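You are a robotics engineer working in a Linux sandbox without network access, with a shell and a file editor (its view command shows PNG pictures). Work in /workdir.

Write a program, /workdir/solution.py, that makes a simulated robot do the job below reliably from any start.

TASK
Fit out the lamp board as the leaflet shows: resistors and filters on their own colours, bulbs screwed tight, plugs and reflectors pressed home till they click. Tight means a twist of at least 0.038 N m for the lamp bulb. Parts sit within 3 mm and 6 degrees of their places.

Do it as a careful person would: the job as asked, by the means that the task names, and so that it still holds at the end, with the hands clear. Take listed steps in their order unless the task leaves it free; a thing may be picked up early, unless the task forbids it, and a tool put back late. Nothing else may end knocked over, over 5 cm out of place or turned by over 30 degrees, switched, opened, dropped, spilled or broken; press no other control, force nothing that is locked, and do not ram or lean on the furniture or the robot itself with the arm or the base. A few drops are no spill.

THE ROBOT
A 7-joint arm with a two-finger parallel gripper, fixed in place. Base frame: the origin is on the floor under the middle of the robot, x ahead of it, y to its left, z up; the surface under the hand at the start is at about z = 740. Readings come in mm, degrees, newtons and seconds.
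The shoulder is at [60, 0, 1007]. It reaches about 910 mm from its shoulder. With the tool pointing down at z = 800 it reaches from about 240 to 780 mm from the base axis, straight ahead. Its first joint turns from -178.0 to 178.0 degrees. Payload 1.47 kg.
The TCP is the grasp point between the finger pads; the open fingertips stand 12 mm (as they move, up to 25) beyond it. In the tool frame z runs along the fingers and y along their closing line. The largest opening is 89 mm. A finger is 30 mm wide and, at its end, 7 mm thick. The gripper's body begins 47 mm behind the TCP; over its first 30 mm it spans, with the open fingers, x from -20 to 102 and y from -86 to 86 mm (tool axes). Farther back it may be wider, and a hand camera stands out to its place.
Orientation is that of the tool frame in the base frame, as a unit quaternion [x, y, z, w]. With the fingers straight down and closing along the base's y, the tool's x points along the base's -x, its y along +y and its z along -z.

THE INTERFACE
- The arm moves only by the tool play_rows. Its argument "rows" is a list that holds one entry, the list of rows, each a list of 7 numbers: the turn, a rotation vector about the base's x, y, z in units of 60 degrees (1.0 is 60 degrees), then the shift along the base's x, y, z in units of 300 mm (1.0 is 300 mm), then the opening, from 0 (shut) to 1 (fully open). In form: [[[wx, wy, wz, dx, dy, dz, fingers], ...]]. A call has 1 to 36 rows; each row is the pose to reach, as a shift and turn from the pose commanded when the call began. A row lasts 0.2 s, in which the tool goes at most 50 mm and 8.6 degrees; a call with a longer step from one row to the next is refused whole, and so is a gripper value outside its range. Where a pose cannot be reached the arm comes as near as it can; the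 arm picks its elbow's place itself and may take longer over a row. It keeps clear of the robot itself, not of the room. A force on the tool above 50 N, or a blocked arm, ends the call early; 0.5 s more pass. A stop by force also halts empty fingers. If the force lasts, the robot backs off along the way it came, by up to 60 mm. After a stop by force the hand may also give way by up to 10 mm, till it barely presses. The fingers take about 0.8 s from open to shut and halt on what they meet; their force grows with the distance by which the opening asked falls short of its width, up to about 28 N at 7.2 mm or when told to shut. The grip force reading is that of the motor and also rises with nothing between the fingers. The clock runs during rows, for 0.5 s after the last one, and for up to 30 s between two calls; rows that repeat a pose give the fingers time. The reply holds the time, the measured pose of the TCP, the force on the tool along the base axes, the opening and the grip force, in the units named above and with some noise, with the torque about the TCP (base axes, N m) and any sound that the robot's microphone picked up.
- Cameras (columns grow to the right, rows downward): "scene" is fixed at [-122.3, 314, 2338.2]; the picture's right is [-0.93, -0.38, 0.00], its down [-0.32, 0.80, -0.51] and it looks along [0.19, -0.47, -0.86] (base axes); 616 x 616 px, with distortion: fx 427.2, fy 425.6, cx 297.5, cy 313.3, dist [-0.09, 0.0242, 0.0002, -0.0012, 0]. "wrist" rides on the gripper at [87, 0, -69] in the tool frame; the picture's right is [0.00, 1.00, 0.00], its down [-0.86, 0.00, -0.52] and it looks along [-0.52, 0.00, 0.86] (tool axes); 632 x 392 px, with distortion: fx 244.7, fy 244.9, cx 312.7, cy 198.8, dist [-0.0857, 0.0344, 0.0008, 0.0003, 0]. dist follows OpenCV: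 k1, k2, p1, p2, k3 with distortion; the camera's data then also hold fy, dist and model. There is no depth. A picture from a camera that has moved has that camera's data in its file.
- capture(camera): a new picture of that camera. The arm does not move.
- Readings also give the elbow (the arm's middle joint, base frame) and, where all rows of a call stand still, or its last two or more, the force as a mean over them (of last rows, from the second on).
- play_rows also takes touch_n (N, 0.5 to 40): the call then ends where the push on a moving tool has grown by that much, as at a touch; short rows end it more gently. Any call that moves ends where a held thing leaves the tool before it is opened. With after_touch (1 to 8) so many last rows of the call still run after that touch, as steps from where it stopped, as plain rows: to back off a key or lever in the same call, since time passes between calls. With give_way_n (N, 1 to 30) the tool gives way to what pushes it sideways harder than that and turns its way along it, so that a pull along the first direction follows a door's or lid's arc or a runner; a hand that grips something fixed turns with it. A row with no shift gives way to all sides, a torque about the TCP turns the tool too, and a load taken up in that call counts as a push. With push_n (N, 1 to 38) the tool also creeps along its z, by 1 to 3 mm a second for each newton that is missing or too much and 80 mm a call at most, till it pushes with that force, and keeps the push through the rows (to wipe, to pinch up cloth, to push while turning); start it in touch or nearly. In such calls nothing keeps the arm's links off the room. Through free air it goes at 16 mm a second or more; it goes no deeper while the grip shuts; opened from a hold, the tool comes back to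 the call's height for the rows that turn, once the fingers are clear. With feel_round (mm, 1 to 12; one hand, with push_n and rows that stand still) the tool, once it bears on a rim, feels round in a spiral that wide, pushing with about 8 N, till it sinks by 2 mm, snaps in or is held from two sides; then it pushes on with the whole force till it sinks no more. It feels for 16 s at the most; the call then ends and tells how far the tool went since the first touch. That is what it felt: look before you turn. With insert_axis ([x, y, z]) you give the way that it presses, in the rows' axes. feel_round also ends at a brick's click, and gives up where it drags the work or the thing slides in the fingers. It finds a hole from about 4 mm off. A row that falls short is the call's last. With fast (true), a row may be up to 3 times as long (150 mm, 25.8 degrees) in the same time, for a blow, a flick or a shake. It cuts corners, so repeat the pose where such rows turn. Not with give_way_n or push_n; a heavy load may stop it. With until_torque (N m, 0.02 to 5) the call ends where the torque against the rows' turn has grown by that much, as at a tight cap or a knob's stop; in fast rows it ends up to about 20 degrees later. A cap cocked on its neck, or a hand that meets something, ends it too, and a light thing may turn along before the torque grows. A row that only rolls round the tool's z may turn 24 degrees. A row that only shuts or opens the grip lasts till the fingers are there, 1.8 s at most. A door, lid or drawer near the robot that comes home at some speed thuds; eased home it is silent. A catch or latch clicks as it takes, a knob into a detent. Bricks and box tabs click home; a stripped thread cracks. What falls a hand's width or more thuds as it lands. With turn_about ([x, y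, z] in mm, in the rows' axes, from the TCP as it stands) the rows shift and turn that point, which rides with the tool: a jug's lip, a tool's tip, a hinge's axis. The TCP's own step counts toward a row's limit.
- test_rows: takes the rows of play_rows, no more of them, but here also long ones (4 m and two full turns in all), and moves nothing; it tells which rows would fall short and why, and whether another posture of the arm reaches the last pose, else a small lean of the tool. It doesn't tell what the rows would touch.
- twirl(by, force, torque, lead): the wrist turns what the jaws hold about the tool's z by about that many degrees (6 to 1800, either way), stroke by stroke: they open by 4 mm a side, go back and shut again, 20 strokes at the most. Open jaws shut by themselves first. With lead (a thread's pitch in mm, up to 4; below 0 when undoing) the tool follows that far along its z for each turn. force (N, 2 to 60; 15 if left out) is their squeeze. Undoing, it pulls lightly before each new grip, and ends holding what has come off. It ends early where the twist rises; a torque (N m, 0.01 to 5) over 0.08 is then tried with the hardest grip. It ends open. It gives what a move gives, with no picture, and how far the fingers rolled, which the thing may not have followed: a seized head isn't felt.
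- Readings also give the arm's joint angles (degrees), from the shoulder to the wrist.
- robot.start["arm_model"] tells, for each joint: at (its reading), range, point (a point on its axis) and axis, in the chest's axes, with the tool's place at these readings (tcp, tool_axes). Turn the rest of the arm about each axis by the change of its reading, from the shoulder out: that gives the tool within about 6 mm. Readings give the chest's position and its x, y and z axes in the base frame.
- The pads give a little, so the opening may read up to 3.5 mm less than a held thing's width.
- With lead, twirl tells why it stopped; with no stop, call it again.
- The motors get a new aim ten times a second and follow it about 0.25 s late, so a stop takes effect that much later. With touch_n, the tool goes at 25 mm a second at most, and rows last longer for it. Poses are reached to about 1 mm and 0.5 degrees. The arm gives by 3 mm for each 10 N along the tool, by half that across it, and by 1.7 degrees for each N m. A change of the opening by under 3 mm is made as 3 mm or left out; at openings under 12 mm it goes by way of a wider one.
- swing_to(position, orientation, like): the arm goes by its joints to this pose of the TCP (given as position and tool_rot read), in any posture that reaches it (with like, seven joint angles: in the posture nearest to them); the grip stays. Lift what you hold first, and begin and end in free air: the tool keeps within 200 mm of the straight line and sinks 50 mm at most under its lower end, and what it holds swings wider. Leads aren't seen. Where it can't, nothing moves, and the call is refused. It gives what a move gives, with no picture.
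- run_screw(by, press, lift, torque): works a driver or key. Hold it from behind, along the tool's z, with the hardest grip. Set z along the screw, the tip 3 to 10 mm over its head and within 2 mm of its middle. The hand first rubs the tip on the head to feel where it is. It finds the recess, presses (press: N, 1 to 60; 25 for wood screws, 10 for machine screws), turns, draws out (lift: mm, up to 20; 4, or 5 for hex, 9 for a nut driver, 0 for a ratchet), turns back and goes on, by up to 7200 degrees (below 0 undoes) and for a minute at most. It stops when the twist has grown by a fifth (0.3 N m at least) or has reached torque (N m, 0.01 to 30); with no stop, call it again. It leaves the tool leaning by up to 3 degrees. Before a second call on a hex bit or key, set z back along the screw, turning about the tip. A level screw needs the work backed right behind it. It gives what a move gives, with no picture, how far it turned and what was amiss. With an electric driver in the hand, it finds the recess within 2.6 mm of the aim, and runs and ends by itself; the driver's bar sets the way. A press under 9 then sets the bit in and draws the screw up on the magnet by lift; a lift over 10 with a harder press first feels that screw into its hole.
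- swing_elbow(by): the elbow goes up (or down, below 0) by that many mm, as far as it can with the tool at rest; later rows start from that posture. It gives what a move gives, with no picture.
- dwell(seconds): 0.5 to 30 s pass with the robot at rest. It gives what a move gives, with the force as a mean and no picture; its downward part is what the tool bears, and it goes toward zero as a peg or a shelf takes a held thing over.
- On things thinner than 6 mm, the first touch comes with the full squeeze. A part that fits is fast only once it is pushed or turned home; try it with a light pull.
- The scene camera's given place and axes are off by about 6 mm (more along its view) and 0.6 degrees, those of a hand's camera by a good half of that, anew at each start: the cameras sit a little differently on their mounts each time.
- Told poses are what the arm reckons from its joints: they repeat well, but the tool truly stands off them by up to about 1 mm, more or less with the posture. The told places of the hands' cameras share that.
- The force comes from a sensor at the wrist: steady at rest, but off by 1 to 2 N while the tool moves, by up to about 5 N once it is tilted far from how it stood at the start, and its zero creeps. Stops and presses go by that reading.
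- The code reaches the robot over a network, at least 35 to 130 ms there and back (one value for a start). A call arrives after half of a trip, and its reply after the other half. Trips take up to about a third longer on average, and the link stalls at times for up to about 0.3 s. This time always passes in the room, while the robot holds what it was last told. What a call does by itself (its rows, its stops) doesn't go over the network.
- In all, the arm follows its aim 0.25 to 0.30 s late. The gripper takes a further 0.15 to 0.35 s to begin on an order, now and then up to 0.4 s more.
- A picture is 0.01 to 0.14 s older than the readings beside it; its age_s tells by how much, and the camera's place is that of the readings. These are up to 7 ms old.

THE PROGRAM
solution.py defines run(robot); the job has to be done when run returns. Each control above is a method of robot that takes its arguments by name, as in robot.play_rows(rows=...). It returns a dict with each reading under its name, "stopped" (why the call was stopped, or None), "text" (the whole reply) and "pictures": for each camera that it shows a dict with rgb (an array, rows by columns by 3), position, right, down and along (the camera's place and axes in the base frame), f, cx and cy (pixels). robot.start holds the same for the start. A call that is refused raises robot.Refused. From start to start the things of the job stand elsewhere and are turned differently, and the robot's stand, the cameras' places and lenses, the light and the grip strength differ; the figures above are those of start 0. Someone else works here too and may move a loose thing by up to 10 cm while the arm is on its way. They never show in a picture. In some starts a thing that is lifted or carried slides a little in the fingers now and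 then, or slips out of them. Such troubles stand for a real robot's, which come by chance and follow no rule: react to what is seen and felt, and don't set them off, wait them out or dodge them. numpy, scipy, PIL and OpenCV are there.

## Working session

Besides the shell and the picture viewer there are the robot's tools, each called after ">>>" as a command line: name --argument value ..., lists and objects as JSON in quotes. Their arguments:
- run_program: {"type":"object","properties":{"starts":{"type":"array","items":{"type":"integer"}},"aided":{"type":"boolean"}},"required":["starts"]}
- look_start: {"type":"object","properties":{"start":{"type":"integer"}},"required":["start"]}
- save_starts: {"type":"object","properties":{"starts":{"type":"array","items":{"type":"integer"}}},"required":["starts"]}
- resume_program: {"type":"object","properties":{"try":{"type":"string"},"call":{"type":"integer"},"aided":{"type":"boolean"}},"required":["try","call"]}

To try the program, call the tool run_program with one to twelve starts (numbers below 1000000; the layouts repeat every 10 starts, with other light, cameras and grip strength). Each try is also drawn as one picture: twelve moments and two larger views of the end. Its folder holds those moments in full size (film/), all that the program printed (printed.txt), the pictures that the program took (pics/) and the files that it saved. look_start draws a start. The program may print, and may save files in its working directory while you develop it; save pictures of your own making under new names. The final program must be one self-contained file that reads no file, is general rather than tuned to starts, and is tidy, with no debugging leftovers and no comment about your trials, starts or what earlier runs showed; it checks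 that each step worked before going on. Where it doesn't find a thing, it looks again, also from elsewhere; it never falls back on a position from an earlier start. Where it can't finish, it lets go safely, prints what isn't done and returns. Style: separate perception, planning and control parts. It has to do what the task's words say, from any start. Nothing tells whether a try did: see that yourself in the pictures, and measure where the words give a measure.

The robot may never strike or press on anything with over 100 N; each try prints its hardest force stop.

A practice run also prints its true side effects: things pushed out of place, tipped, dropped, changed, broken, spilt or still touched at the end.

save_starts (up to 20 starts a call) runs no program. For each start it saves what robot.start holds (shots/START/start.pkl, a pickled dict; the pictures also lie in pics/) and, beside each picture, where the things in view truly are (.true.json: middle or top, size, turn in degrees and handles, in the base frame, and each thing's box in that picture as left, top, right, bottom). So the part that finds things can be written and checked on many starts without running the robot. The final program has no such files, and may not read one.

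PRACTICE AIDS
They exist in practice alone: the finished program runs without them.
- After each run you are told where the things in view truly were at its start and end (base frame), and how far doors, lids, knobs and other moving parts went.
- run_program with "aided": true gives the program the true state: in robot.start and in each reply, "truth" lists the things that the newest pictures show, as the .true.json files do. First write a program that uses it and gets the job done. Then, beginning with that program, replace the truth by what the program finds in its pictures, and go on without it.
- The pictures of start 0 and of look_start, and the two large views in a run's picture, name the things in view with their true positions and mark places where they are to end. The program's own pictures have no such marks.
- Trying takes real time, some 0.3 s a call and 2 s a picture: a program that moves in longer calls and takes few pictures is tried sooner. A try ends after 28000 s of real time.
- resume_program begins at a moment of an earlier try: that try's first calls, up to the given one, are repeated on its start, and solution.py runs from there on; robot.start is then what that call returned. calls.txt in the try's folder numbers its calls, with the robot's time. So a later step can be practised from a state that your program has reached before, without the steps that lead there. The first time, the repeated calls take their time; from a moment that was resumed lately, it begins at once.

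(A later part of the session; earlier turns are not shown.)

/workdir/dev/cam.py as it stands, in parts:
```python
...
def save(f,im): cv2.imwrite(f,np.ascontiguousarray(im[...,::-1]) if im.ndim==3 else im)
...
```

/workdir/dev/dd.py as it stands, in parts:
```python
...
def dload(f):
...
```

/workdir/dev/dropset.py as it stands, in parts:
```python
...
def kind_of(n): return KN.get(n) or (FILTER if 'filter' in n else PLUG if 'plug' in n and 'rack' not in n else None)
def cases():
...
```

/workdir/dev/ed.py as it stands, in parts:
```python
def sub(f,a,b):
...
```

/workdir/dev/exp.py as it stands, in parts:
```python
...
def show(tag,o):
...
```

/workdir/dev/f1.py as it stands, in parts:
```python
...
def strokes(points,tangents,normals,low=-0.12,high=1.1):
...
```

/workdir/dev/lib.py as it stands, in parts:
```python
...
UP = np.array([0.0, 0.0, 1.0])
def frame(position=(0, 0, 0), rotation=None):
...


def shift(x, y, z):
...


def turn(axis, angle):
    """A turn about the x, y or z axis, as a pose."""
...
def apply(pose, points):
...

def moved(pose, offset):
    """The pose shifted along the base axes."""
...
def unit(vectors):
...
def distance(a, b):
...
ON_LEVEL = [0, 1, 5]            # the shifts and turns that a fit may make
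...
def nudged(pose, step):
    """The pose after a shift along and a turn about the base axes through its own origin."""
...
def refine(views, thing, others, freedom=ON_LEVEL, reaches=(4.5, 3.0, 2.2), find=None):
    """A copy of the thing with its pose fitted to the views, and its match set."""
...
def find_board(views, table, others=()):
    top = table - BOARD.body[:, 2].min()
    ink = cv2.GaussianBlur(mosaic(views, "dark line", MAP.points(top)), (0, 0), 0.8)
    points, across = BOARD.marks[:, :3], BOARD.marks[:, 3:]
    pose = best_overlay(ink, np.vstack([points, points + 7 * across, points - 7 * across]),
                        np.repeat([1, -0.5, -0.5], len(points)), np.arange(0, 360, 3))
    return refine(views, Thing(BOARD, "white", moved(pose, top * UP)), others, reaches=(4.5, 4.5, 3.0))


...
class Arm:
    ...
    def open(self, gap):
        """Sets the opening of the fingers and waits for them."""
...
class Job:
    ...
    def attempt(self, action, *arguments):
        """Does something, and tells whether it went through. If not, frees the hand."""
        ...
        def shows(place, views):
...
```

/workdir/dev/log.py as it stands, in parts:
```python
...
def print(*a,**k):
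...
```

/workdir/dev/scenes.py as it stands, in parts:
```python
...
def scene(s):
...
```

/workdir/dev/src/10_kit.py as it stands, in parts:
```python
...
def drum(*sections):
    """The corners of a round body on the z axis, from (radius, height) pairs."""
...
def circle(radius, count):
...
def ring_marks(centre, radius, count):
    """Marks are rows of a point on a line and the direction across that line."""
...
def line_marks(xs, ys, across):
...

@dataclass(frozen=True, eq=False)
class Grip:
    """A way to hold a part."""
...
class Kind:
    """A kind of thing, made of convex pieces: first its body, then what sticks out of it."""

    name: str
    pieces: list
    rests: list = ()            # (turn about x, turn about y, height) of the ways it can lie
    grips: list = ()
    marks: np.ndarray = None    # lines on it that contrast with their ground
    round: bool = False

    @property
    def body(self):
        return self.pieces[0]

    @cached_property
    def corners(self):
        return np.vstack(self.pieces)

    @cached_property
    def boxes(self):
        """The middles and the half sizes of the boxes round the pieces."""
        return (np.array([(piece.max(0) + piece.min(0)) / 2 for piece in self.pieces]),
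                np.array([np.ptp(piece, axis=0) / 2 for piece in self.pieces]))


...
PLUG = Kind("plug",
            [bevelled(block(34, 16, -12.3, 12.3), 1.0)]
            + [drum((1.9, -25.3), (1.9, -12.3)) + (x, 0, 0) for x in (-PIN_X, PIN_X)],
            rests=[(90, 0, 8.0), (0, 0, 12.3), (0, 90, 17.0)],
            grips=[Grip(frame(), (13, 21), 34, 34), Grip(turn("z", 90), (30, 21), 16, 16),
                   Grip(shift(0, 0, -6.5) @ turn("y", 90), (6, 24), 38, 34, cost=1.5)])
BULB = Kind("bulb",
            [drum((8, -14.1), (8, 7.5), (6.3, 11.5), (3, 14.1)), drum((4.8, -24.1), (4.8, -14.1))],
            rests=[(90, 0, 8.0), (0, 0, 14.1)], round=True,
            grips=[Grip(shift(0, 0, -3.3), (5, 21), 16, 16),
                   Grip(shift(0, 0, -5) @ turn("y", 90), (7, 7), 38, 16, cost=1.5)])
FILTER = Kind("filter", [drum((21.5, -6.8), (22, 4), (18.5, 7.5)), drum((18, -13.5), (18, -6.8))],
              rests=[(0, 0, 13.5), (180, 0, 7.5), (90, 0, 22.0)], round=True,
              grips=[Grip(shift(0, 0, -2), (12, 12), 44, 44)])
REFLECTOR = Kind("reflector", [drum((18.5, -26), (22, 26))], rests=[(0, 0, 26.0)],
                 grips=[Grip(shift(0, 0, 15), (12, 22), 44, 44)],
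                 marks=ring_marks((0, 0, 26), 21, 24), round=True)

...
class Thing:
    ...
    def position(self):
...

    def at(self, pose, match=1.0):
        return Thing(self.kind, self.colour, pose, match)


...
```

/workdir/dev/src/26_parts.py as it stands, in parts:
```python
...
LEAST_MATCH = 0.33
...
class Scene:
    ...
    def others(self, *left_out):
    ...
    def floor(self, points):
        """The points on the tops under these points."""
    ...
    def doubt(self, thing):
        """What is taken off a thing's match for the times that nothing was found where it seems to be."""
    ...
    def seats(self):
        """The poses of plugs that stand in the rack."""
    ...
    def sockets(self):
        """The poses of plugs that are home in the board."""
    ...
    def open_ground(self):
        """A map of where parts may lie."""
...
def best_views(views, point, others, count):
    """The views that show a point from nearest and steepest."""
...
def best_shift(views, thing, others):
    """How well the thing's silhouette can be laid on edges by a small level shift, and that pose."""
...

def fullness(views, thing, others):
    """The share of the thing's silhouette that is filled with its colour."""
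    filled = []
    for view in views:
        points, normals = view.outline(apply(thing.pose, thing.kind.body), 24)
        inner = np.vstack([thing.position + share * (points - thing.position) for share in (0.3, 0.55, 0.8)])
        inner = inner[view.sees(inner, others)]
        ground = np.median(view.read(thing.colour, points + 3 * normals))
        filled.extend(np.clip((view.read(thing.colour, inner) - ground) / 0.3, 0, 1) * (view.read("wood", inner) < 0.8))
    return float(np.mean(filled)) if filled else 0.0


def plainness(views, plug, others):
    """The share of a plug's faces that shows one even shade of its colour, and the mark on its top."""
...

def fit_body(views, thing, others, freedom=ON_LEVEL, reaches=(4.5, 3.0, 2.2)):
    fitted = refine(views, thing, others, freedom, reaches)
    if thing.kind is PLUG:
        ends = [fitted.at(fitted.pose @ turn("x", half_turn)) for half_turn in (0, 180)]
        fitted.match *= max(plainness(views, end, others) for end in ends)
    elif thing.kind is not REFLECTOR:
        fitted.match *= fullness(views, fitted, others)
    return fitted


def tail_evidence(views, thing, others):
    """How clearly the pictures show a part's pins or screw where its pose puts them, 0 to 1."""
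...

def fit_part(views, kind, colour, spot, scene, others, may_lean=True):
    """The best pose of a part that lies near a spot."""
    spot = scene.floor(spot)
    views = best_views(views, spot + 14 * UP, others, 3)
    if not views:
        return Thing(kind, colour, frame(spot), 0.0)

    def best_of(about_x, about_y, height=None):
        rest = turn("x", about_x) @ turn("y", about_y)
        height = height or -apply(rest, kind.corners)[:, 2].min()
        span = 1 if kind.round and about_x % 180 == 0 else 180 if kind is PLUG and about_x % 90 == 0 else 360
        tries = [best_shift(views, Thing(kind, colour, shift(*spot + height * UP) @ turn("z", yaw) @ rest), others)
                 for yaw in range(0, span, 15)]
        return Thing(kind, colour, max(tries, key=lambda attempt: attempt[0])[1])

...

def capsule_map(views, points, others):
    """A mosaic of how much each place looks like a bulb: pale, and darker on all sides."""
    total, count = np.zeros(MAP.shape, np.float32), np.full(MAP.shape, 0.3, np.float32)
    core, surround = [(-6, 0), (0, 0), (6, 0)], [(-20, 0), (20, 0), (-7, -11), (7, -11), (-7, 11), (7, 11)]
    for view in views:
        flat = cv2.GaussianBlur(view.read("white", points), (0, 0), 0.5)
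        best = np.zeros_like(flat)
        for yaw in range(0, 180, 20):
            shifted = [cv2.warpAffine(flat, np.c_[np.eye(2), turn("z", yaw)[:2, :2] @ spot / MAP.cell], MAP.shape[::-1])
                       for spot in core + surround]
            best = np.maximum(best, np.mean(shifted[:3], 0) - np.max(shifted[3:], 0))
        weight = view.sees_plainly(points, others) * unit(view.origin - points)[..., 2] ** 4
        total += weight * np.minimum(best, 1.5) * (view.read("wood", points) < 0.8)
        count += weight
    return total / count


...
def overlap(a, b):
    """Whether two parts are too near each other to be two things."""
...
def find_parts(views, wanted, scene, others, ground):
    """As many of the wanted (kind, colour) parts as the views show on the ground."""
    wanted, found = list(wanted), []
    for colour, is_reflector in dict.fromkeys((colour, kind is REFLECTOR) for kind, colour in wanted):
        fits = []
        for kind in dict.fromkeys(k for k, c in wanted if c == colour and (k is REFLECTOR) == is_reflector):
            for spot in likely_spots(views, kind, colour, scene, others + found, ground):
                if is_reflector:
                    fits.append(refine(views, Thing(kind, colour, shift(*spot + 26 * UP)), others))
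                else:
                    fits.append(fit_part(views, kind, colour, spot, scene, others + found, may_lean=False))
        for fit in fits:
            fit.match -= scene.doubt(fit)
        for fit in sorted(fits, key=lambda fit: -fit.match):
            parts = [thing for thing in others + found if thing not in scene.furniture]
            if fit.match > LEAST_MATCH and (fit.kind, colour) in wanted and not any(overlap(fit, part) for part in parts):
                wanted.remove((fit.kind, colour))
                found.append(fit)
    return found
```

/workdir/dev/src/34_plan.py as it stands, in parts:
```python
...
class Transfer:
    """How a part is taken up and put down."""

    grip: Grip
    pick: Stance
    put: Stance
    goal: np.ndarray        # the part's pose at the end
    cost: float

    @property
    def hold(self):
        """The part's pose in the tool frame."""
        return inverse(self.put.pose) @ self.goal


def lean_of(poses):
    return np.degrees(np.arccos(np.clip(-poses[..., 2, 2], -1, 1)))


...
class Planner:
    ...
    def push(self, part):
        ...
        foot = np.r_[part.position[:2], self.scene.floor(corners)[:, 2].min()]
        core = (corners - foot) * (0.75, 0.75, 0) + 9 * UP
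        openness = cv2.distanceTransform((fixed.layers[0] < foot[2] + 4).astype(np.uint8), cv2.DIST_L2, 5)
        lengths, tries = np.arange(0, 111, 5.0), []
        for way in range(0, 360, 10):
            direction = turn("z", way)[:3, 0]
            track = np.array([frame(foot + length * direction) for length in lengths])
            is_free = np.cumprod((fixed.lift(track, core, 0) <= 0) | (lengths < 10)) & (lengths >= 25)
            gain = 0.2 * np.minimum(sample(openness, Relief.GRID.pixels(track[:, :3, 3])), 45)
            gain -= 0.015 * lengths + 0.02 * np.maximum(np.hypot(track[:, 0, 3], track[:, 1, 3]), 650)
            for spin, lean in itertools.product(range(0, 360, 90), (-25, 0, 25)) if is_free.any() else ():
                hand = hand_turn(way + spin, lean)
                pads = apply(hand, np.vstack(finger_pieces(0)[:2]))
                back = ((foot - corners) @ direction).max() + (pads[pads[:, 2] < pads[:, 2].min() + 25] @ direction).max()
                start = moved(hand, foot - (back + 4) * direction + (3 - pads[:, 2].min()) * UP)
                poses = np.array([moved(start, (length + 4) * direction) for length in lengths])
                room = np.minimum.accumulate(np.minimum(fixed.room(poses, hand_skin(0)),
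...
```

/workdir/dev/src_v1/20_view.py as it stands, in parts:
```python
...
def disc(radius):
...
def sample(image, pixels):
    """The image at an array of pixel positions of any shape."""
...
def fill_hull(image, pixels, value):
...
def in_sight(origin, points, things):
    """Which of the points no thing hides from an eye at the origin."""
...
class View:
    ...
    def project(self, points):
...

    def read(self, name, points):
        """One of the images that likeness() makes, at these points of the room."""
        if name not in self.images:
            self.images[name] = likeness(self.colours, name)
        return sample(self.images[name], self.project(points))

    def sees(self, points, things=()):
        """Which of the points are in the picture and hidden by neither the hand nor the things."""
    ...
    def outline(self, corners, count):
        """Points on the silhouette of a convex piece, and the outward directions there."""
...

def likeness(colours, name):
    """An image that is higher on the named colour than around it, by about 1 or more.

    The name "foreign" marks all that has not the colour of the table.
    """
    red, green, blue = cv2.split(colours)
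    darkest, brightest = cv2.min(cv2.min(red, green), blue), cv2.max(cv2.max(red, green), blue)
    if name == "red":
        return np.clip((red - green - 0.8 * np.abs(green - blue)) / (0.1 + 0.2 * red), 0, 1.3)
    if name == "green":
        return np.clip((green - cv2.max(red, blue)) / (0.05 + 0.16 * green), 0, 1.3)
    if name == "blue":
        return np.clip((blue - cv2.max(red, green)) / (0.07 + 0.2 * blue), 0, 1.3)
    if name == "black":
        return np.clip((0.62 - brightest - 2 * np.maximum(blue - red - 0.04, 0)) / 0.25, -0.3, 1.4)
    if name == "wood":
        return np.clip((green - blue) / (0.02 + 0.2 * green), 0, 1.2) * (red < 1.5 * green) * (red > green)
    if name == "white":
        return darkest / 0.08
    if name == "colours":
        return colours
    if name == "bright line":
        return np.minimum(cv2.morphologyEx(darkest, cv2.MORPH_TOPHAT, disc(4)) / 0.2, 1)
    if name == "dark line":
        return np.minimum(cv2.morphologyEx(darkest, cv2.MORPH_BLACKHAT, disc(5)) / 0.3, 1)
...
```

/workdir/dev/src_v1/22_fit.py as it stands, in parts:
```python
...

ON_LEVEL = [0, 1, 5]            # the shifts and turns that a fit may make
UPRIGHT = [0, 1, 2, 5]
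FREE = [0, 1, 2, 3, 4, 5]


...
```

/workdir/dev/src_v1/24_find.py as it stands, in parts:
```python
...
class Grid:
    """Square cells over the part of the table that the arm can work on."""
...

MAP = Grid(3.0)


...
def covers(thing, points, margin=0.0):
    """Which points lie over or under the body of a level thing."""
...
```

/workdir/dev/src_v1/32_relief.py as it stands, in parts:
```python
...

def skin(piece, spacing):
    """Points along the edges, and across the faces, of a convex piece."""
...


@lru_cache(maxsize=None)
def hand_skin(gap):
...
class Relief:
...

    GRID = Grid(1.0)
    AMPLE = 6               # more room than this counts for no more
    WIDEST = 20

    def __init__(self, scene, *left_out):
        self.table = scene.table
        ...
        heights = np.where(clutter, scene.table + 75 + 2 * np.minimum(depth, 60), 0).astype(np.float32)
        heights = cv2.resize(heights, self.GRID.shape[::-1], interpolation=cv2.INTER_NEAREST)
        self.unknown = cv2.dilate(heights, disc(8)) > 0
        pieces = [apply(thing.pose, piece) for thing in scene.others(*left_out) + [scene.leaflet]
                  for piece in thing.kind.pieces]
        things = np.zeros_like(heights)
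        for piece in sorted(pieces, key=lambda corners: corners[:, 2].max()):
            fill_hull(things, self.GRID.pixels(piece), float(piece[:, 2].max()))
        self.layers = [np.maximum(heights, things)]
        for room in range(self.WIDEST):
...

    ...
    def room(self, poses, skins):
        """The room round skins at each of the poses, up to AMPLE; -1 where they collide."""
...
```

```bash
cd /workdir/dev; rm -rf src_v2; cp -r src src_v2; cat ed.py
python - <<'E'
from ed import sub
K='src/10_kit.py'
sub(K,'''@dataclass(frozen=True, eq=False)
class Grip:''','''def strokes(points, along, normals, least_facing):
    """Strokes are rows of a point, the way that the grain runs there, the surface's normal,
    and how far that has to face an eye for the point to show."""
    columns = np.broadcast_arrays(points, unit(along), unit(normals))
    return np.hstack(columns + (np.full((len(points), 1), least_facing),)).astype(np.float32)


def hoop(radius, height, end=0, count=22):
    """Strokes round the z axis: on a round body's side, or on its upper (1) or lower (-1) end."""
    outwards = circle(1, count)
    return strokes(radius * outwards + height * UP, np.cross(UP, outwards),
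                   end * UP if end else outwards, 0.1 if end else -0.12)


def staves(lower, upper, rows, count):
    """Strokes along a round body's side, between two (radius, height) pairs."""
    outwards, (wider, higher) = circle(1, count), np.subtract(upper, lower)
    return np.vstack([strokes(radius * outwards + height * UP, wider * outwards + higher * UP,
                              higher * outwards - wider * UP, -0.25)
                      for radius, height in np.linspace(lower, upper, 2 * rows + 1)[1::2]])


def panel(half_sizes, axis, side):
    """Strokes round one face of a box."""
    spans, rows = np.diag(half_sizes), []
    for along, across in itertools.permutations(np.delete(spans, axis, 0)):
        line = np.linspace(-along, along, 2 * int(along.sum() / 3.5) + 3)[1::2]
        rows += [strokes(side * spans[axis] + edge * across + line, along, side * spans[axis], 0.15)
                 for edge in (-1, 1)]
    return np.vstack(rows)


def skin(piece, spacing):
    """Points along the edges, and across the faces, of a convex piece."""
    edges = {tuple(sorted(edge)) for face in ConvexHull(piece).simplices
             for edge in itertools.combinations(face, 2)}
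    lines = [np.linspace(piece[a], piece[b], int(np.linalg.norm(piece[a] - piece[b]) / spacing) + 2)
             for a, b in edges]
    points = np.vstack([piece] + lines)
    return points[np.unique(np.round(points / spacing), axis=0, return_index=True)[1]]


@dataclass(frozen=True, eq=False)
class Grip:''')
sub(K,'''    round: bool = False

    @property
    def body''','''    grain: list = ()            # strokes along its edges and its shading
    foot: list = ()             # strokes that only its lower end shows
    round: bool = False

    @property
    def body''')
sub(K,'''    @cached_property
    def boxes(self):''','''    @cached_property
    def surface(self):
        return np.vstack([skin(piece, 7.0) for piece in self.pieces])

    @cached_property
    def boxes(self):''')
sub(K,'''(6, 24), 38, 34, cost=1.5)])''','''(6, 24), 38, 34, cost=1.5)],
            grain=[panel((16.7, 7.7, 12), axis, side) for axis in range(3) for side in (-1, 1)]
            + [panel((13, 1.3, 12.3), 2, 1)])''')
sub(K,'''(7, 7), 38, 16, cost=1.5)])''','''(7, 7), 38, 16, cost=1.5)],
            grain=[staves((8, -14), (8, 7.5), 4, 12), staves((7.6, 9), (2, 14.6), 1, 12), hoop(8, -14, count=14),
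                   staves((4.8, -24), (4.8, -14), 2, 8), hoop(4.3, -24, count=8)])''')
sub(K,'''FILTER = Kind("filter", [drum((21.5, -6.8), (22, 4), (18.5, 7.5)), drum((18, -13.5), (18, -6.8))],''','''FILTER = Kind("filter", [drum((21.5, -6.8), (22, 4), (18.5, 7.5)), drum((17, -13.5), (17, -6.8))],''')
sub(K,'''              grips=[Grip(shift(0, 0, -2), (12, 12), 44, 44)])''','''              grips=[Grip(shift(0, 0, -2), (12, 12), 44, 44)],
              grain=[staves((22, -6.8), (22, 4), 1, 20), hoop(22, 5), hoop(22, 5, 1), hoop(22, -6.5),
                     hoop(22, -6.5, -1), hoop(16.7, -13.5, -1)],
              foot=[hoop(16.5, -13.5, -1), hoop(17.2, -7)])''')
sub(K,'''REFLECTOR = Kind("reflector", [drum((18.5, -26), (22, 26))], rests=[(0, 0, 26.0)],
                 grips=[Grip(shift(0, 0, 15), (12, 22), 44, 44)],
                 marks=ring_marks((0, 0, 26), 21, 24), round=True)''','''REFLECTOR = Kind("reflector", [drum((22, -26), (22, 26))], rests=[(0, 0, 26.0)], round=True,
                 grips=[Grip(shift(0, 0, 15), (12, 22), 44, 44)], marks=ring_marks((0, 0, 26), 21, 24),
                 grain=[staves((22, -26), (22, 26), 4, 18), hoop(21.5, 26), hoop(21.5, 26, 1), hoop(19.3, 26, 1),
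                        hoop(21.5, -26), hoop(21.5, -26, -1), hoop(11, -26, -1)],
                 foot=[hoop(11, -26, -1)])''')
sub(K,'''    def at(self, pose, match=1.0):''','''    @property
    def is_askew(self):
        """Whether it lies in another way than its kind does on a level top."""
        if self.kind is REFLECTOR:
            return self.tilt > 8
        slant = np.abs(self.pose[2, :3])
        return (max(slant[2], np.hypot(*slant[:2])) if self.kind.round else slant.max()) < 0.99

    def at(self, pose, match=1.0):''')
R='src/32_relief.py'
s=open(R).read(); a=s.index('def skin('); b=s.index('@lru_cache'); open(R,'w').write(s[:a]+s[b:])
sub(R,'''        pieces = [apply(thing.pose, piece) for thing in scene.others(*left_out) + [scene.leaflet]
                  for piece in thing.kind.pieces]
        things = np.zeros_like(heights)
        for piece in sorted(pieces, key=lambda corners: corners[:, 2].max()):
            fill_hull(things, self.GRID.pixels(piece), float(piece[:, 2].max()))
        self.layers = [np.maximum(heights, things)]''','''        self.layers = [np.maximum(heights, height_map(scene.others(*left_out) + [scene.leaflet]))]''')
sub(R,'''    GRID = Grid(1.0)\n''','')
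for f in (R,'src/34_plan.py'):
    s=open(f).read().replace('self.GRID','FINE_MAP').replace('Relief.GRID','FINE_MAP'); open(f,'w').write(s)
sub('src/24_find.py','''MAP = Grid(3.0)
''','''MAP, FINE_MAP = Grid(3.0), Grid(1.0)


def height_map(things):
    """The heights of the things' tops on the fine map."""
    heights = np.zeros(FINE_MAP.shape, np.float32)
    pieces = [apply(thing.pose, piece) for thing in things for piece in thing.kind.pieces]
    for piece in sorted(pieces, key=lambda corners: corners[:, 2].max()):
        fill_hull(heights, FINE_MAP.pixels(piece), float(piece[:, 2].max()))
    return heights
''')
V='src/20_view.py'
sub(V,'''def likeness(colours, name):''','''def grain_of(colours):
    """For each pixel, the cosine and sine of twice the angle across the grain, scaled by its clearness."""
    shades = cv2.GaussianBlur(np.sqrt(colours), (0, 0), 0.6)
    across, down = cv2.Sobel(shades, -1, 1, 0), cv2.Sobel(shades, -1, 0, 1)
    grain = cv2.GaussianBlur(np.dstack([(across ** 2 - down ** 2).sum(2), 2 * (across * down).sum(2)]), (0, 0), 0.8)
    strength = np.linalg.norm(grain, axis=2)
    return grain / (cv2.dilate(strength, disc(2)) + 6 * np.median(strength) + 1e-6)[..., None]


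def likeness(colours, name):''')
sub(V,'''    red, green, blue = cv2.split(colours)
    darkest''','''    if name == "grain":
        return grain_of(colours)
    red, green, blue = cv2.split(colours)
    darkest''')
sub(V,'''    def read(self, name, points):
        """One of the images that likeness() makes, at these points of the room."""
        if name not in self.images:
            self.images[name] = likeness(self.colours, name)
        return sample(self.images[name], self.project(points))''','''    def image(self, name):
        """One of the images that likeness() makes."""
        if name not in self.images:
            self.images[name] = likeness(self.colours, name)
        return self.images[name]

    def read(self, name, points):
        return sample(self.image(name), self.project(points))''')
E
cat > src/28_askew.py <<'E'


# ======================================================================================
# Perception: parts that lie askew
# ======================================================================================

TILE = 45.0                 # the side of a square that is searched with one set of views
SCATTER = np.random.default_rng(0).normal(size=(7, 120, 6))


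def placed(poses, points):
    return points @ np.swapaxes(poses[:, :3, :3], 1, 2) + poses[:, None, :3, 3]


def agreement(views, pattern, poses, others=(), uniform=0.3, expected=0.0):
    """For each pose, how well the grain of the pictures runs along a pattern of strokes.

    Grain that runs one way throughout, as by a long edge, counts with the share "uniform".
    What is "expected" is taken off for each stroke that shows.
    """
    pattern, poses = np.vstack(pattern), poses.astype(np.float32)
    points, ends = placed(poses, pattern[:, :3]), placed(poses, pattern[:, :3] + pattern[:, 3:6])
    total, count = np.zeros(len(poses)), np.full(len(poses), 0.15 * len(pattern))
    for view in views:
        towards = view.origin - poses[:, :3, 3]
        facing = np.einsum("ni,nij->nj", unit(towards), poses[:, :3, :3]) @ pattern[:, 6:9].T
        pose, stroke = np.nonzero(facing > pattern[:, 9])
        pixels = view.project(points[pose, stroke])
        ways = (view.project(ends[pose, stroke]) - pixels) @ (1, 1j) + 1e-9
        weights = np.abs(ways) * np.linalg.norm(towards, axis=1)[pose] / view.focal[0] * sample(view.open, pixels)
        if others:
            weights *= in_sight(view.origin, points[pose, stroke], others)

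        def summed(values):
            return np.bincount(pose, weights * values, len(poses))

        across, shown = -(ways / np.abs(ways)) ** 2, summed(1)
        across -= (1 - uniform) * ((summed(across.real) + 1j * summed(across.imag)) / (shown + 1e-6))[pose]
        grain = sample(view.image("grain"), pixels)
        total += summed(grain[:, 0] * across.real + grain[:, 1] * across.imag - expected)
        count += shown
    return total / count


def evenness(views, thing, others):
    """The share of the thing's silhouette that has one even, colourless shade."""
    scores = [0.0]
    for view in views:
        colours = view.read("colours", inner_points(view, thing, others))
        if len(colours) > 8:
            shade = np.median(colours, axis=0)
            even = np.exp(-(np.linalg.norm(colours - shade, axis=1) / (0.05 + 0.25 * shade.max())) ** 2)
            scores.extend(even * (np.ptp(colours, axis=1) < 0.03 + 0.2 * colours.max(1)))
    return float(np.mean(scores))


def grain_match(views, thing, others):
    """How well the pictures bear out a part's pose by its grain, on the scale of a thing's match."""
    match = agreement(views, thing.kind.grain, thing.pose[None], others)[0]
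    if thing.kind is REFLECTOR:
        return 3.0 * (match - 0.18)
    return 2.0 * match * {PLUG: plainness, BULB: evenness, FILTER: fullness}[thing.kind](views, thing, others)


def turns_of(kind):
    """Orientations that cover the ways in which a part can come to lie."""
    turns = []
    for axis, tilt in itertools.product("x" if kind.round else "xy", np.arange(0, 181, 22.5)):
        count = max(1, int(16 * np.sin(np.radians(tilt)))) if kind.round else 8 if tilt % 180 == 0 else 16
        if axis == "x" or tilt in (45, 90, 135):
            turns += [turn("z", 360 * k / count / (1 + (tilt % 180 == 0))) @ turn(axis, tilt) for k in range(count)]
    return np.array(turns)


def depth_in(ground, kind, poses):
    """How far a part would have to rise from each pose to rest on the ground."""
    points = placed(poses, kind.surface)
    return (sample(ground, FINE_MAP.pixels(points)) - points[..., 2]).max(1)


def climb(views, thing, others, ground):
    """A copy of the thing at the best pose near by that neither sinks into the ground nor floats."""
    kind, pose = thing.kind, thing.pose
    stride = np.repeat([1, 60 / np.linalg.norm(kind.boxes[1][0])], 3)
    for scatter, scale in zip(SCATTER, np.geomspace(2.5, 0.4, len(SCATTER))):
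        steps = scatter * scale * stride
        poses = np.tile(pose, (len(steps), 1, 1))
        poses[:, :3, :3] = Rotation.from_rotvec(steps[:, 3:], degrees=True).as_matrix() @ pose[:3, :3]
        poses[:, :3, 3] += steps[:, :3]
        depth = depth_in(ground, kind, poses)
        scores = agreement(views, kind.grain, poses) - 0.02 * np.clip(np.maximum(depth, -depth - 4), 0, 10)
        pose = nudged(pose, steps[np.argsort(-scores)[:6]].mean(0))
    fit = thing.at(pose)
    fit.match = grain_match(views, fit, others) - 0.03 * max(depth_in(ground, kind, pose[None])[0] - 2, 0)
    return fit


def rough_poses(views, kind, centre, ground, count):
    """The best few of the poses in which a part would rest on the ground within a tile, with their scores."""
    step = 7.5 if kind in (REFLECTOR, FILTER) else 5.0
    offsets = np.arange((step - TILE) / 2, TILE / 2, step)
    spots = centre + line_marks(offsets, offsets, (1, 0))[:, :3]
    turns = turns_of(kind)
    if np.ptp(sample(ground, FINE_MAP.pixels(centre + 2.2 * (spots - centre)))) < 3:
        turns = turns[np.abs(np.abs(turns[:, 2, 2]) - 0.5) > 0.49]
    poses = np.repeat(turns, len(spots), 0)
    poses[:, :3, 3] = np.tile(spots, (len(turns), 1))
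    scores, best = [], []
    for chunk in np.array_split(poses, len(poses) // 700 + 1):
        chunk[:, 2, 3] += depth_in(ground, kind, chunk)
        scores.extend(agreement(views, kind.grain, chunk))
    scores = np.array(scores)
    for _ in range(count):
        pose = poses[scores.argmax()]
        best.append((scores.max(), pose))
        is_near = np.linalg.norm((poses - pose)[:, :3, 3], axis=1) < 10
        scores[is_near & (np.abs(poses[:, :3, 2] @ pose[:3, 2]) > 0.85)] = -1
    return best


def fit_askew(views, kind, colour, centres, scene, others):
    """The best pose of a part that may lie any way up in one of the tiles round these centres."""
    ground = np.maximum(cv2.erode(height_map(others), disc(3)), np.float32(scene.table))
    tries, fits = [], [Thing(kind, colour, frame(centres[0]), 0.0)]
    for centre in scene.floor(centres):
        near = best_views(views, centre + 30 * UP, [], 3 if len(centres) > 1 else 5)
        if len(near) > 1:
            tries += [(*best, near) for best in rough_poses(near, kind, centre, ground, 2 + 6 // len(centres))]
    for _, pose, near in sorted(tries, key=lambda attempt: -attempt[0])[:50]:
        fit = climb(near, Thing(kind, colour, pose), others, ground)
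        ends = [fit, climb(near, flipped(fit), others, ground)]
        fit = max(ends, key=lambda end: end.match + foot_evidence(near, end, others))
        if not any(overlap(fit, other) for other in others if other not in scene.furniture):
            fits.append(fit)
    return max(fits, key=lambda fit: fit.match - scene.doubt(fit))


def fit_any_way(views, part, scene, others):
    """The best pose of a part near where it is thought to be, be it level or askew."""
    level = fit_part(views, part.kind, part.colour, part.position, scene, others)
    if level.match > (0.5 if part.kind in (PLUG, BULB) else 0.7):
        return level
    askew = fit_askew(views, part.kind, part.colour, part.position[None], scene, others)
    is_same = distance(askew.pose, level.pose) < 5 and abs(askew.pose[:3, 2] @ level.pose[:3, 2]) > 0.97
    if level.match > LEAST_MATCH and (is_same or askew.match < grain_match(views, level, others) + 0.15):
        return level
    return askew


def find_askew(views, kind, colour, scene, others):
    """The likeliest pose of a part that lies askew somewhere; only a closer look can bear it out."""
    stride = int(TILE / MAP.cell)
    centres = MAP.points(0)[::stride, ::stride][scene.open_ground()[::stride, ::stride]]
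    if kind is not REFLECTOR:
        centres = centres[np.any([covers(thing, centres, TILE) for thing in scene.furniture], axis=0)]
    return fit_askew(views, kind, colour, centres, scene, others)
E
python - <<'E'
from ed import sub
P='/workdir/dev/src/26_parts.py'
sub(P,'''def fullness(views, thing, others):
    """The share of the thing's silhouette that is filled with its colour."""
    filled = []
    for view in views:
        points, normals = view.outline(apply(thing.pose, thing.kind.body), 24)
        inner = np.vstack([thing.position + share * (points - thing.position) for share in (0.3, 0.55, 0.8)])
        inner = inner[view.sees(inner, others)]
''','''def inner_points(view, thing, others):
    """Points within the thing's silhouette that the view shows."""
    spokes = view.outline(apply(thing.pose, thing.kind.body), 24)[0] - thing.position
    inner = np.vstack([thing.position + share * spokes for share in (0.3, 0.55, 0.8)])
    return inner[view.sees(inner, others)]


def fullness(views, thing, others):
    """The share of the thing's silhouette that is filled with its colour."""
    filled = []
    for view in views:
        points, normals = view.outline(apply(thing.pose, thing.kind.body), 24)
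        inner = inner_points(view, thing, others)
''')
sub(P,'''def fit_body(views, thing, others, freedom=ON_LEVEL, reaches=(4.5, 3.0, 2.2)):
    fitted = refine(views, thing, others, freedom, reaches)
    if thing.kind is PLUG:
        ends = [fitted.at(fitted.pose @ turn("x", half_turn)) for half_turn in (0, 180)]
        fitted.match *= max(plainness(views, end, others) for end in ends)''','''def flipped(part):
    """The part turned end over end, within the same outline."""
    return part.at(part.pose @ shift(0, 0, -6.0 * (part.kind is FILTER)) @ turn("x", 180), part.match)


def fit_body(views, thing, others):
    """A copy of a part, fitted to the views without a change in the way it lies."""
    if thing.is_askew:
        return thing.at(thing.pose, grain_match(views, thing, others))
    fitted = refine(views, thing, others)
    if thing.kind is PLUG:
        fitted.match *= max(plainness(views, end, others) for end in (fitted, flipped(fitted)))''')
sub(P,'''def fit_part(views, kind, colour, spot, scene, others, may_lean=True):
    """The best pose of a part that lies near a spot."""''','''def foot_evidence(views, thing, others):
    """What the look of a part's lower end adds to its match."""
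    if thing.kind.foot:
        return agreement(views, thing.kind.foot, thing.pose[None], others, uniform=1.0, expected=0.33)[0]
    return 0.25 * tail_evidence(views, thing, others)


def fit_part(views, kind, colour, spot, scene, others):
    """The best pose of a part that lies on a level top near a spot."""''')
s=open(P).read(); a=s.index('    def best_of(about_x'); b=s.index('def capsule_map')
s=s[:a]+'''    def best_of(about_x, about_y, height):
        rest = turn("x", about_x) @ turn("y", about_y)
        span = 1 if kind.round and about_x != 90 else 180 if kind is PLUG else 360
        tries = [best_shift(views, Thing(kind, colour, shift(*spot + height * UP) @ turn("z", yaw) @ rest), others)
                 for yaw in range(0, span, 15)]
        return Thing(kind, colour, max(tries, key=lambda attempt: attempt[0])[1])

    def merit(fit):
        return fit.match + foot_evidence(views, fit, others)

    def right_way_round(fit):
        if kind is PLUG and fit.tilt < 1:
            is_seated = any(distance(fit.pose, hole) < 9 for hole in scene.seats() + scene.sockets())
            return fit if is_seated else flipped(fit)
        if kind is BULB:
            return fit if fit.tilt < 1 else max(fit, fit_body(views, flipped(fit), others), key=merit)
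        return max(fit, flipped(fit), key=merit)

    fits = [fit_body(views, best_of(*rest), others) for rest in kind.rests
            if kind is not BULB or rest[0] == 90 or covers(scene.bulb_rack, spot)]
    return max(map(right_way_round, fits), key=merit)


'''+s[b:]
s=s.replace(', may_lean=False','')
open(P,'w').write(s)
sub('/workdir/dev/src/10_kit.py','rests=[(0, 0, 13.5), (180, 0, 7.5), (90, 0, 22.0)], round=True,','rests=[(0, 0, 13.5)], round=True,')
sub('/workdir/dev/src/10_kit.py','''        if self.kind is REFLECTOR:
            return self.tilt > 8
''','''        if self.kind is REFLECTOR:
            return self.tilt > 8
        if self.kind is FILTER:
            return 8 < self.tilt < 172
''')
E
grep -n "FREE\|UPRIGHT" src/*.py
cat > g1.py <<'E'
from dropset import *
cen=lambda p:apply(p.pose,(p.kind.corners.min(0)+p.kind.corners.max(0))/2)
rng=np.random.default_rng(1)
for i,(al,f) in enumerate(cases()):
    vs,sc,p,tr=dload(f)
    t=min((t for t in tr if kind_of(t['name']) is p.kind),key=lambda t:np.linalg.norm(p.position-t['centre']))
    p.pose=moved(p.pose,np.r_[rng.uniform(-7,7,2),0]); o=sc.furniture
    l=fit_part(vs,p.kind,p.colour,p.position,sc,o); a=fit_askew(vs,p.kind,p.colour,p.position[None],sc,o); b=fit_any_way(vs,p,sc,o)
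    d=lambda x:f"m{x.match:.2f} e{np.linalg.norm(cen(x)-t['centre']):4.1f} t{x.tilt:3.0f}"
    print(f"{i:2d} {str(p):15s} T{t.get('tilt'):3d} level {d(l)} g{grain_match(vs,l,o):.2f} | askew {d(a)} foot {foot_evidence(vs,a,o):5.2f}/{foot_evidence(vs,flipped(a),o):5.2f} | {'L' if np.allclose(b.pose,l.pose) else 'A'}",'BAD' if np.linalg.norm(cen(b)-t['centre'])>4 or abs(b.tilt-t.get('tilt'))>7 else '')
E
python g1.py
```

```text
def sub(f,a,b):
    p=f'/workdir/dev/{f}' if '/' in f or not f[0].isdigit() else f'/workdir/dev/src/{f}'
    s=open(p).read(); assert s.count(a)==1,(f,a,s.count(a)); open(p,'w').write(s.replace(a,b))
src/22_fit.py:8:UPRIGHT = [0, 1, 2, 5]
src/22_fit.py:9:FREE = [0, 1, 2, 3, 4, 5]
src/26_parts.py:195:        leaning = [right_way_round(fit_body(views, start, others, FREE, (6, 5, 4, 3, 3, 2.2))) for start in starts]Traceback (most recent call last):
  File "<stdin>", line 3, in <module>
  File "/workdir/dev/ed.py", line 3, in sub
    s=open(p).read(); assert s.count(a)==1,(f,a,s.count(a)); open(p,'w').write(s.replace(a,b))
      ~~~~^^^
FileNotFoundError: [Errno 2] No such file or directory: '/workdir/dev//workdir/dev/src/26_parts.py'
Traceback (most recent call last):
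  File "/workdir/dev/g1.py", line 8, in <module>
    l=fit_part(vs,p.kind,p.colour,p.position,sc,o); a=fit_askew(vs,p.kind,p.colour,p.position[None],sc,o); b=fit_any_way(vs,p,sc,o)
                                                      ~~~~~~~~~^^^^^^^^^^^^^^^^^^^^^^^^^^^^^^^^^^^^^^^^^^
  File "<string>", line 1144, in fit_askew
NameError: name 'flipped' is not defined
```

```bash
cd /workdir/dev; export OMP_NUM_THREADS=1 OPENBLAS_NUM_THREADS=1; python - <<'E'
from ed import sub
P='src/26_parts.py'
sub(P,'''def fullness(views, thing, others):
    """The share of the thing's silhouette that is filled with its colour."""
    filled = []
    for view in views:
        points, normals = view.outline(apply(thing.pose, thing.kind.body), 24)
        inner = np.vstack([thing.position + share * (points - thing.position) for share in (0.3, 0.55, 0.8)])
        inner = inner[view.sees(inner, others)]
''','''def inner_points(view, thing, others):
    """Points within the thing's silhouette that the view shows."""
    spokes = view.outline(apply(thing.pose, thing.kind.body), 24)[0] - thing.position
    inner = np.vstack([thing.position + share * spokes for share in (0.3, 0.55, 0.8)])
    return inner[view.sees(inner, others)]


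def fullness(views, thing, others):
    """The share of the thing's silhouette that is filled with its colour."""
    filled = []
    for view in views:
        points, normals = view.outline(apply(thing.pose, thing.kind.body), 24)
        inner = inner_points(view, thing, others)
''')
sub(P,'''def fit_body(views, thing, others, freedom=ON_LEVEL, reaches=(4.5, 3.0, 2.2)):
    fitted = refine(views, thing, others, freedom, reaches)
    if thing.kind is PLUG:
        ends = [fitted.at(fitted.pose @ turn("x", half_turn)) for half_turn in (0, 180)]
        fitted.match *= max(plainness(views, end, others) for end in ends)''','''def flipped(part):
    """The part turned end over end, within the same outline."""
    return part.at(part.pose @ shift(0, 0, -6.0 * (part.kind is FILTER)) @ turn("x", 180), part.match)


def fit_body(views, thing, others):
    """A copy of a part, fitted to the views without a change in the way it lies."""
    if thing.is_askew:
        return thing.at(thing.pose, grain_match(views, thing, others))
    fitted = refine(views, thing, others)
    if thing.kind is PLUG:
        fitted.match *= max(plainness(views, end, others) for end in (fitted, flipped(fitted)))''')
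sub(P,'''def fit_part(views, kind, colour, spot, scene, others, may_lean=True):
    """The best pose of a part that lies near a spot."""''','''def foot_evidence(views, thing, others):
    """What the look of a part's lower end adds to its match."""
    if thing.kind.foot:
        return agreement(views, thing.kind.foot, thing.pose[None], others, uniform=1.0, expected=0.33)[0]
    return 0.25 * tail_evidence(views, thing, others)


def fit_part(views, kind, colour, spot, scene, others):
    """The best pose of a part that lies on a level top near a spot."""''')
s=open(P).read(); a=s.index('    def best_of(about_x'); b=s.index('def capsule_map')
s=s[:a]+'''    def best_of(about_x, about_y, height):
        rest = turn("x", about_x) @ turn("y", about_y)
        span = 1 if kind.round and about_x != 90 else 180 if kind is PLUG else 360
        tries = [best_shift(views, Thing(kind, colour, shift(*spot + height * UP) @ turn("z", yaw) @ rest), others)
                 for yaw in range(0, span, 15)]
        return Thing(kind, colour, max(tries, key=lambda attempt: attempt[0])[1])

    def merit(fit):
        return fit.match + foot_evidence(views, fit, others)

    def right_way_round(fit):
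        if kind is PLUG and fit.tilt < 1:
            is_seated = any(distance(fit.pose, hole) < 9 for hole in scene.seats() + scene.sockets())
            return fit if is_seated else flipped(fit)
        if kind is BULB:
            return fit if fit.tilt < 1 else max(fit, fit_body(views, flipped(fit), others), key=merit)
        return max(fit, flipped(fit), key=merit)

    fits = [fit_body(views, best_of(*rest), others) for rest in kind.rests
            if kind is not BULB or rest[0] == 90 or covers(scene.bulb_rack, spot)]
    return max(map(right_way_round, fits), key=merit)


'''+s[b:]
s=s.replace(', may_lean=False','')
open(P,'w').write(s)
sub('src/10_kit.py','rests=[(0, 0, 13.5), (180, 0, 7.5), (90, 0, 22.0)], round=True,','rests=[(0, 0, 13.5)], round=True,')
sub('src/10_kit.py','''        if self.kind is REFLECTOR:
            return self.tilt > 8
''','''        if self.kind is REFLECTOR:
            return self.tilt > 8
        if self.kind is FILTER:
            return 8 < self.tilt < 172
''')
F='src/22_fit.py'
sub(F,'''ON_LEVEL = [0, 1, 5]            # the shifts and turns that a fit may make
UPRIGHT = [0, 1, 2, 5]
FREE = [0, 1, 2, 3, 4, 5]
''','''ON_LEVEL = [0, 1, 5]        # the shifts and the turn that keep a thing on its level
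''')
sub(F,'others, freedom=ON_LEVEL, reaches','others, reaches')
s=open(F).read().replace('freedom','ON_LEVEL'); open(F,'w').write(s)
E
python g1.py
```

```text
 0 blue filter     T  0 level m0.87 e 1.2 t  0 g1.18 | askew m1.27 e 0.8 t  0 foot -0.07/-0.22 | L 
 1 red filter      T  0 level m0.83 e 1.3 t  0 g0.96 | askew m0.99 e 1.0 t  0 foot -0.13/-0.24 | L 
 2 white reflector T  0 level m0.67 e 1.3 t  0 g0.65 | askew m0.75 e 3.4 t  4 foot  0.00/-0.28 | L 
 3 white bulb      T 90 level m0.56 e 2.6 t 90 g0.23 | askew m0.39 e 2.3 t 81 foot  0.17/ 0.04 | L 
 4 white reflector T101 level m0.00 e13.5 t  0 g-0.62 | askew m0.70 e 0.9 t101 foot  0.00/-0.00 | A 
 5 black plug      T 90 level m0.59 e 1.0 t 90 g0.63 | askew m0.66 e 1.1 t 88 foot  0.21/ 0.03 | L 
 6 white reflector T115 level m0.07 e21.3 t  0 g-0.49 | askew m0.66 e 2.6 t113 foot  0.23/ 0.00 | A 
 7 white reflector T 90 level m0.10 e13.5 t  0 g-0.52 | askew m0.51 e 1.6 t 91 foot -0.02/-0.02 | A 
 8 green filter    T180 level m0.44 e 1.5 t180 g0.76 | askew m0.89 e 2.4 t171 foot  0.17/ 0.09 | L 
 9 white bulb      T 90 level m0.70 e 0.6 t 90 g0.36 | askew m0.40 e 1.5 t 83 foot  0.17/ 0.03 | L 
10 white reflector T 63 level m0.06 e24.2 t  0 g-0.63 | askew m0.71 e 2.2 t 66 foot  0.00/-0.35 | A 
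11 red filter      T  0 level m0.92 e 0.6 t  0 g0.98 | askew m1.04 e 0.6 t  0 foot -0.12/-0.22 | L 
12 black plug      T 90 level m0.63 e 1.7 t 90 g0.66 | askew m0.64 e 2.2 t 85 foot  0.21/ 0.04 | L 
13 white reflector T 91 level m0.14 e13.9 t  0 g-0.43 | askew m0.38 e 1.7 t 91 foot  0.03/ 0.21 | A 
14 blue filter     T180 level m0.68 e 1.3 t180 g1.05 | askew m1.06 e 1.1 t180 foot  0.19/ 0.06 | L 
15 green filter    T  0 level m0.90 e 1.0 t  0 g1.07 | askew m1.10 e 0.8 t  0 foot -0.14/-0.23 | L 
16 white bulb      T 90 level m0.84 e 1.0 t 90 g0.36 | askew m0.41 e 1.1 t 84 foot  0.16/ 0.03 | L 
17 white reflector T  0 level m0.78 e 1.6 t  0 g0.77 | askew m0.83 e 2.0 t  3 foot  0.00/-0.26 | L 
18 blue filter     T 90 level m0.26 e15.7 t  0 g0.16 | askew m0.67 e 1.2 t 89 foot  0.02/-0.45 | A 
19 white bulb      T 90 level m0.88 e 1.7 t 90 g0.40 | askew m0.46 e 2.5 t 87 foot  0.17/ 0.02 | L 
20 white reflector T  0 level m0.78 e 1.3 t  0 g0.58 | askew m0.69 e 2.1 t  3 foot  0.00/-0.27 | L 
21 red filter      T  0 level m0.92 e 1.0 t  0 g1.16 | askew m1.18 e 1.0 t  1 foot -0.12/-0.24 | L 
22 white bulb      T 90 level m0.40 e 1.3 t 90 g0.10 | askew m0.16 e12.2 t 39 foot  0.08/ 0.10 | L 
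23 green filter    T180 level m0.58 e 1.4 t180 g0.97 | askew m0.99 e 1.3 t179 foot  0.22/ 0.14 | L 
24 black plug      T 90 level m0.72 e 0.7 t 90 g0.67 | askew m0.71 e 1.1 t 91 foot  0.21/ 0.08 | L 
25 white reflector T  0 level m0.80 e 1.1 t  0 g0.60 | askew m0.69 e 1.1 t  2 foot  0.00/-0.25 | L 
26 white reflector T 90 level m0.09 e 7.4 t  0 g-0.47 | askew m0.38 e 1.2 t 89 foot  0.06/ 0.03 | A 
27 white bulb      T 90 level m0.45 e 3.9 t 90 g0.07 | askew m0.21 e 1.1 t 85 foot  0.16/ 0.06 | L 
28 red filter      T180 level m0.63 e 0.9 t180 g1.05 | askew m1.04 e 0.8 t180 foot  0.13/-0.02 | L 
29 white reflector T 90 level m0.15 e22.8 t  0 g-0.57 | askew m0.44 e 1.3 t 90 foot  0.12/-0.04 | A 
30 white bulb      T 90 level m0.34 e 3.1 t 90 g0.01 | askew m0.10 e 4.3 t 91 foot  0.10/ 0.09 | L 
31 green filter    T 52 level m0.37 e22.6 t  0 g0.43 | askew m0.77 e 1.6 t 50 foot -0.23/-0.13 | A 
32 white reflector T 90 level m0.10 e 6.5 t  0 g-0.45 | askew m0.69 e 1.6 t 88 foot  0.14/ 0.16 | A 
33 white bulb      T 90 level m0.71 e 0.8 t 90 g0.32 | askew m0.36 e 1.4 t 82 foot  0.18/ 0.05 | L 
34 black plug      T 90 level m0.67 e 0.5 t 90 g0.68 | askew m0.65 e 1.5 t 93 foot  0.21/ 0.05 | L 
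35 red filter      T  0 level m0.88 e 1.6 t  0 g1.14 | askew m1.16 e 1.4 t  0 foot -0.14/-0.22 | L 
36 green filter    T  0 level m0.91 e 1.6 t  0 g1.15 | askew m1.20 e 1.4 t  1 foot -0.11/-0.21 | L 
37 white reflector T 42 level m0.39 e19.5 t  0 g0.14 | askew m0.80 e 0.6 t 42 foot  0.00/-0.34 | A 
38 white bulb      T 90 level m0.67 e 2.3 t 90 g0.33 | askew m0.41 e 2.4 t 79 foot  0.16/ 0.04 | L 
39 white reflector T 85 level m0.09 e22.6 t  0 g-0.49 | askew m0.62 e 2.0 t100 foot  0.32/ 0.13 | A BAD
40 white reflector T  0 level m0.81 e 1.5 t  0 g0.83 | askew m0.90 e 1.6 t  3 foot  0.00/-0.28 | L 
41 black plug      T 90 level m0.70 e 1.8 t 90 g0.70 | askew m0.70 e 1.7 t 89 foot  0.21/ 0.10 | L 
42 white bulb      T 90 level m0.82 e 1.4 t 90 g0.41 | askew m0.47 e 2.1 t 82 foot  0.15/ 0.04 | L 
43 blue filter     T180 level m0.67 e 0.7 t180 g0.94 | askew m1.09 e 1.4 t180 foot  0.17/ 0.05 | L 
```

```bash
cd /workdir/dev; export OMP_NUM_THREADS=1 OPENBLAS_NUM_THREADS=1; cat > g2.py <<'E'
from dropset import *
rows=[]
for i,(al,f) in enumerate(cases()):
    vs,sc,p,tr=dload(f)
    if p.kind is not REFLECTOR or i in (17,20,25): continue
    a=fit_askew(vs,p.kind,p.colour,p.position[None],sc,sc.furniture); out=[]
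    for v in vs:
        for e,nm in ((a,'foot'),(flipped(a),'mouth')):
            c=apply(e.pose,(0,0,-26.)); w=unit(v.origin-c); fc=-w@e.pose[:3,2]
            if fc<.12: continue
            lat=unit(np.cross(w,e.pose[:3,2])); pr=v.read('colours',c+np.arange(-21,22,1.)[:,None]*lat).mean(1)
            ann=np.r_[pr[4:8],pr[-8:-4]]; ce=np.r_[pr[13:17],pr[-17:-13]]
            out.append(f"{nm} f{fc:.2f} {np.log(ann.mean()/ce.mean()):.2f} h{agreement([v],REFLECTOR.foot,e.pose[None],uniform=1.)[0]:.2f}")
            im=cv2.getRectSubPix(cv2.resize(v.rgb,None,fx=1.6,fy=1.6),(130,130),tuple(map(float,v.project(c)*1.6))); cv2.putText(im,f'{i} {nm}',(2,14),0,.5,(255,0,255),1); rows.append(im)
    print(i,out)
save('a.png',tile(rows,12))
E
python g2.py
```

```text
2 ['mouth f1.00 0.91 h0.08', 'mouth f0.88 0.00 h0.03', 'mouth f0.83 -0.01 h0.00']
4 ['mouth f0.31 -0.66 h-0.01']
6 ['foot f0.16 0.54 h0.33', 'foot f0.54 0.44 h0.42', 'foot f0.46 0.76 h0.64']
7 ['foot f0.25 0.38 h0.24', 'mouth f0.48 -0.48 h0.06']
10 ['mouth f0.21 -0.35 h0.03', 'mouth f0.60 -0.43 h-0.15', 'mouth f0.41 -0.53 h0.03']
13 ['mouth f0.49 0.48 h0.53']
26 ['foot f0.26 0.50 h0.33']
29 ['foot f0.20 0.69 h0.39']
32 ['foot f0.17 0.75 h0.35']
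37 ['mouth f0.71 -0.33 h0.06', 'mouth f0.86 -0.05 h-0.07', 'mouth f0.87 0.01 h-0.06']
39 ['mouth f0.13 0.40 h0.42']
40 ['mouth f1.00 0.83 h0.15', 'mouth f0.86 -0.06 h-0.04', 'mouth f0.86 0.06 h-0.02']
```

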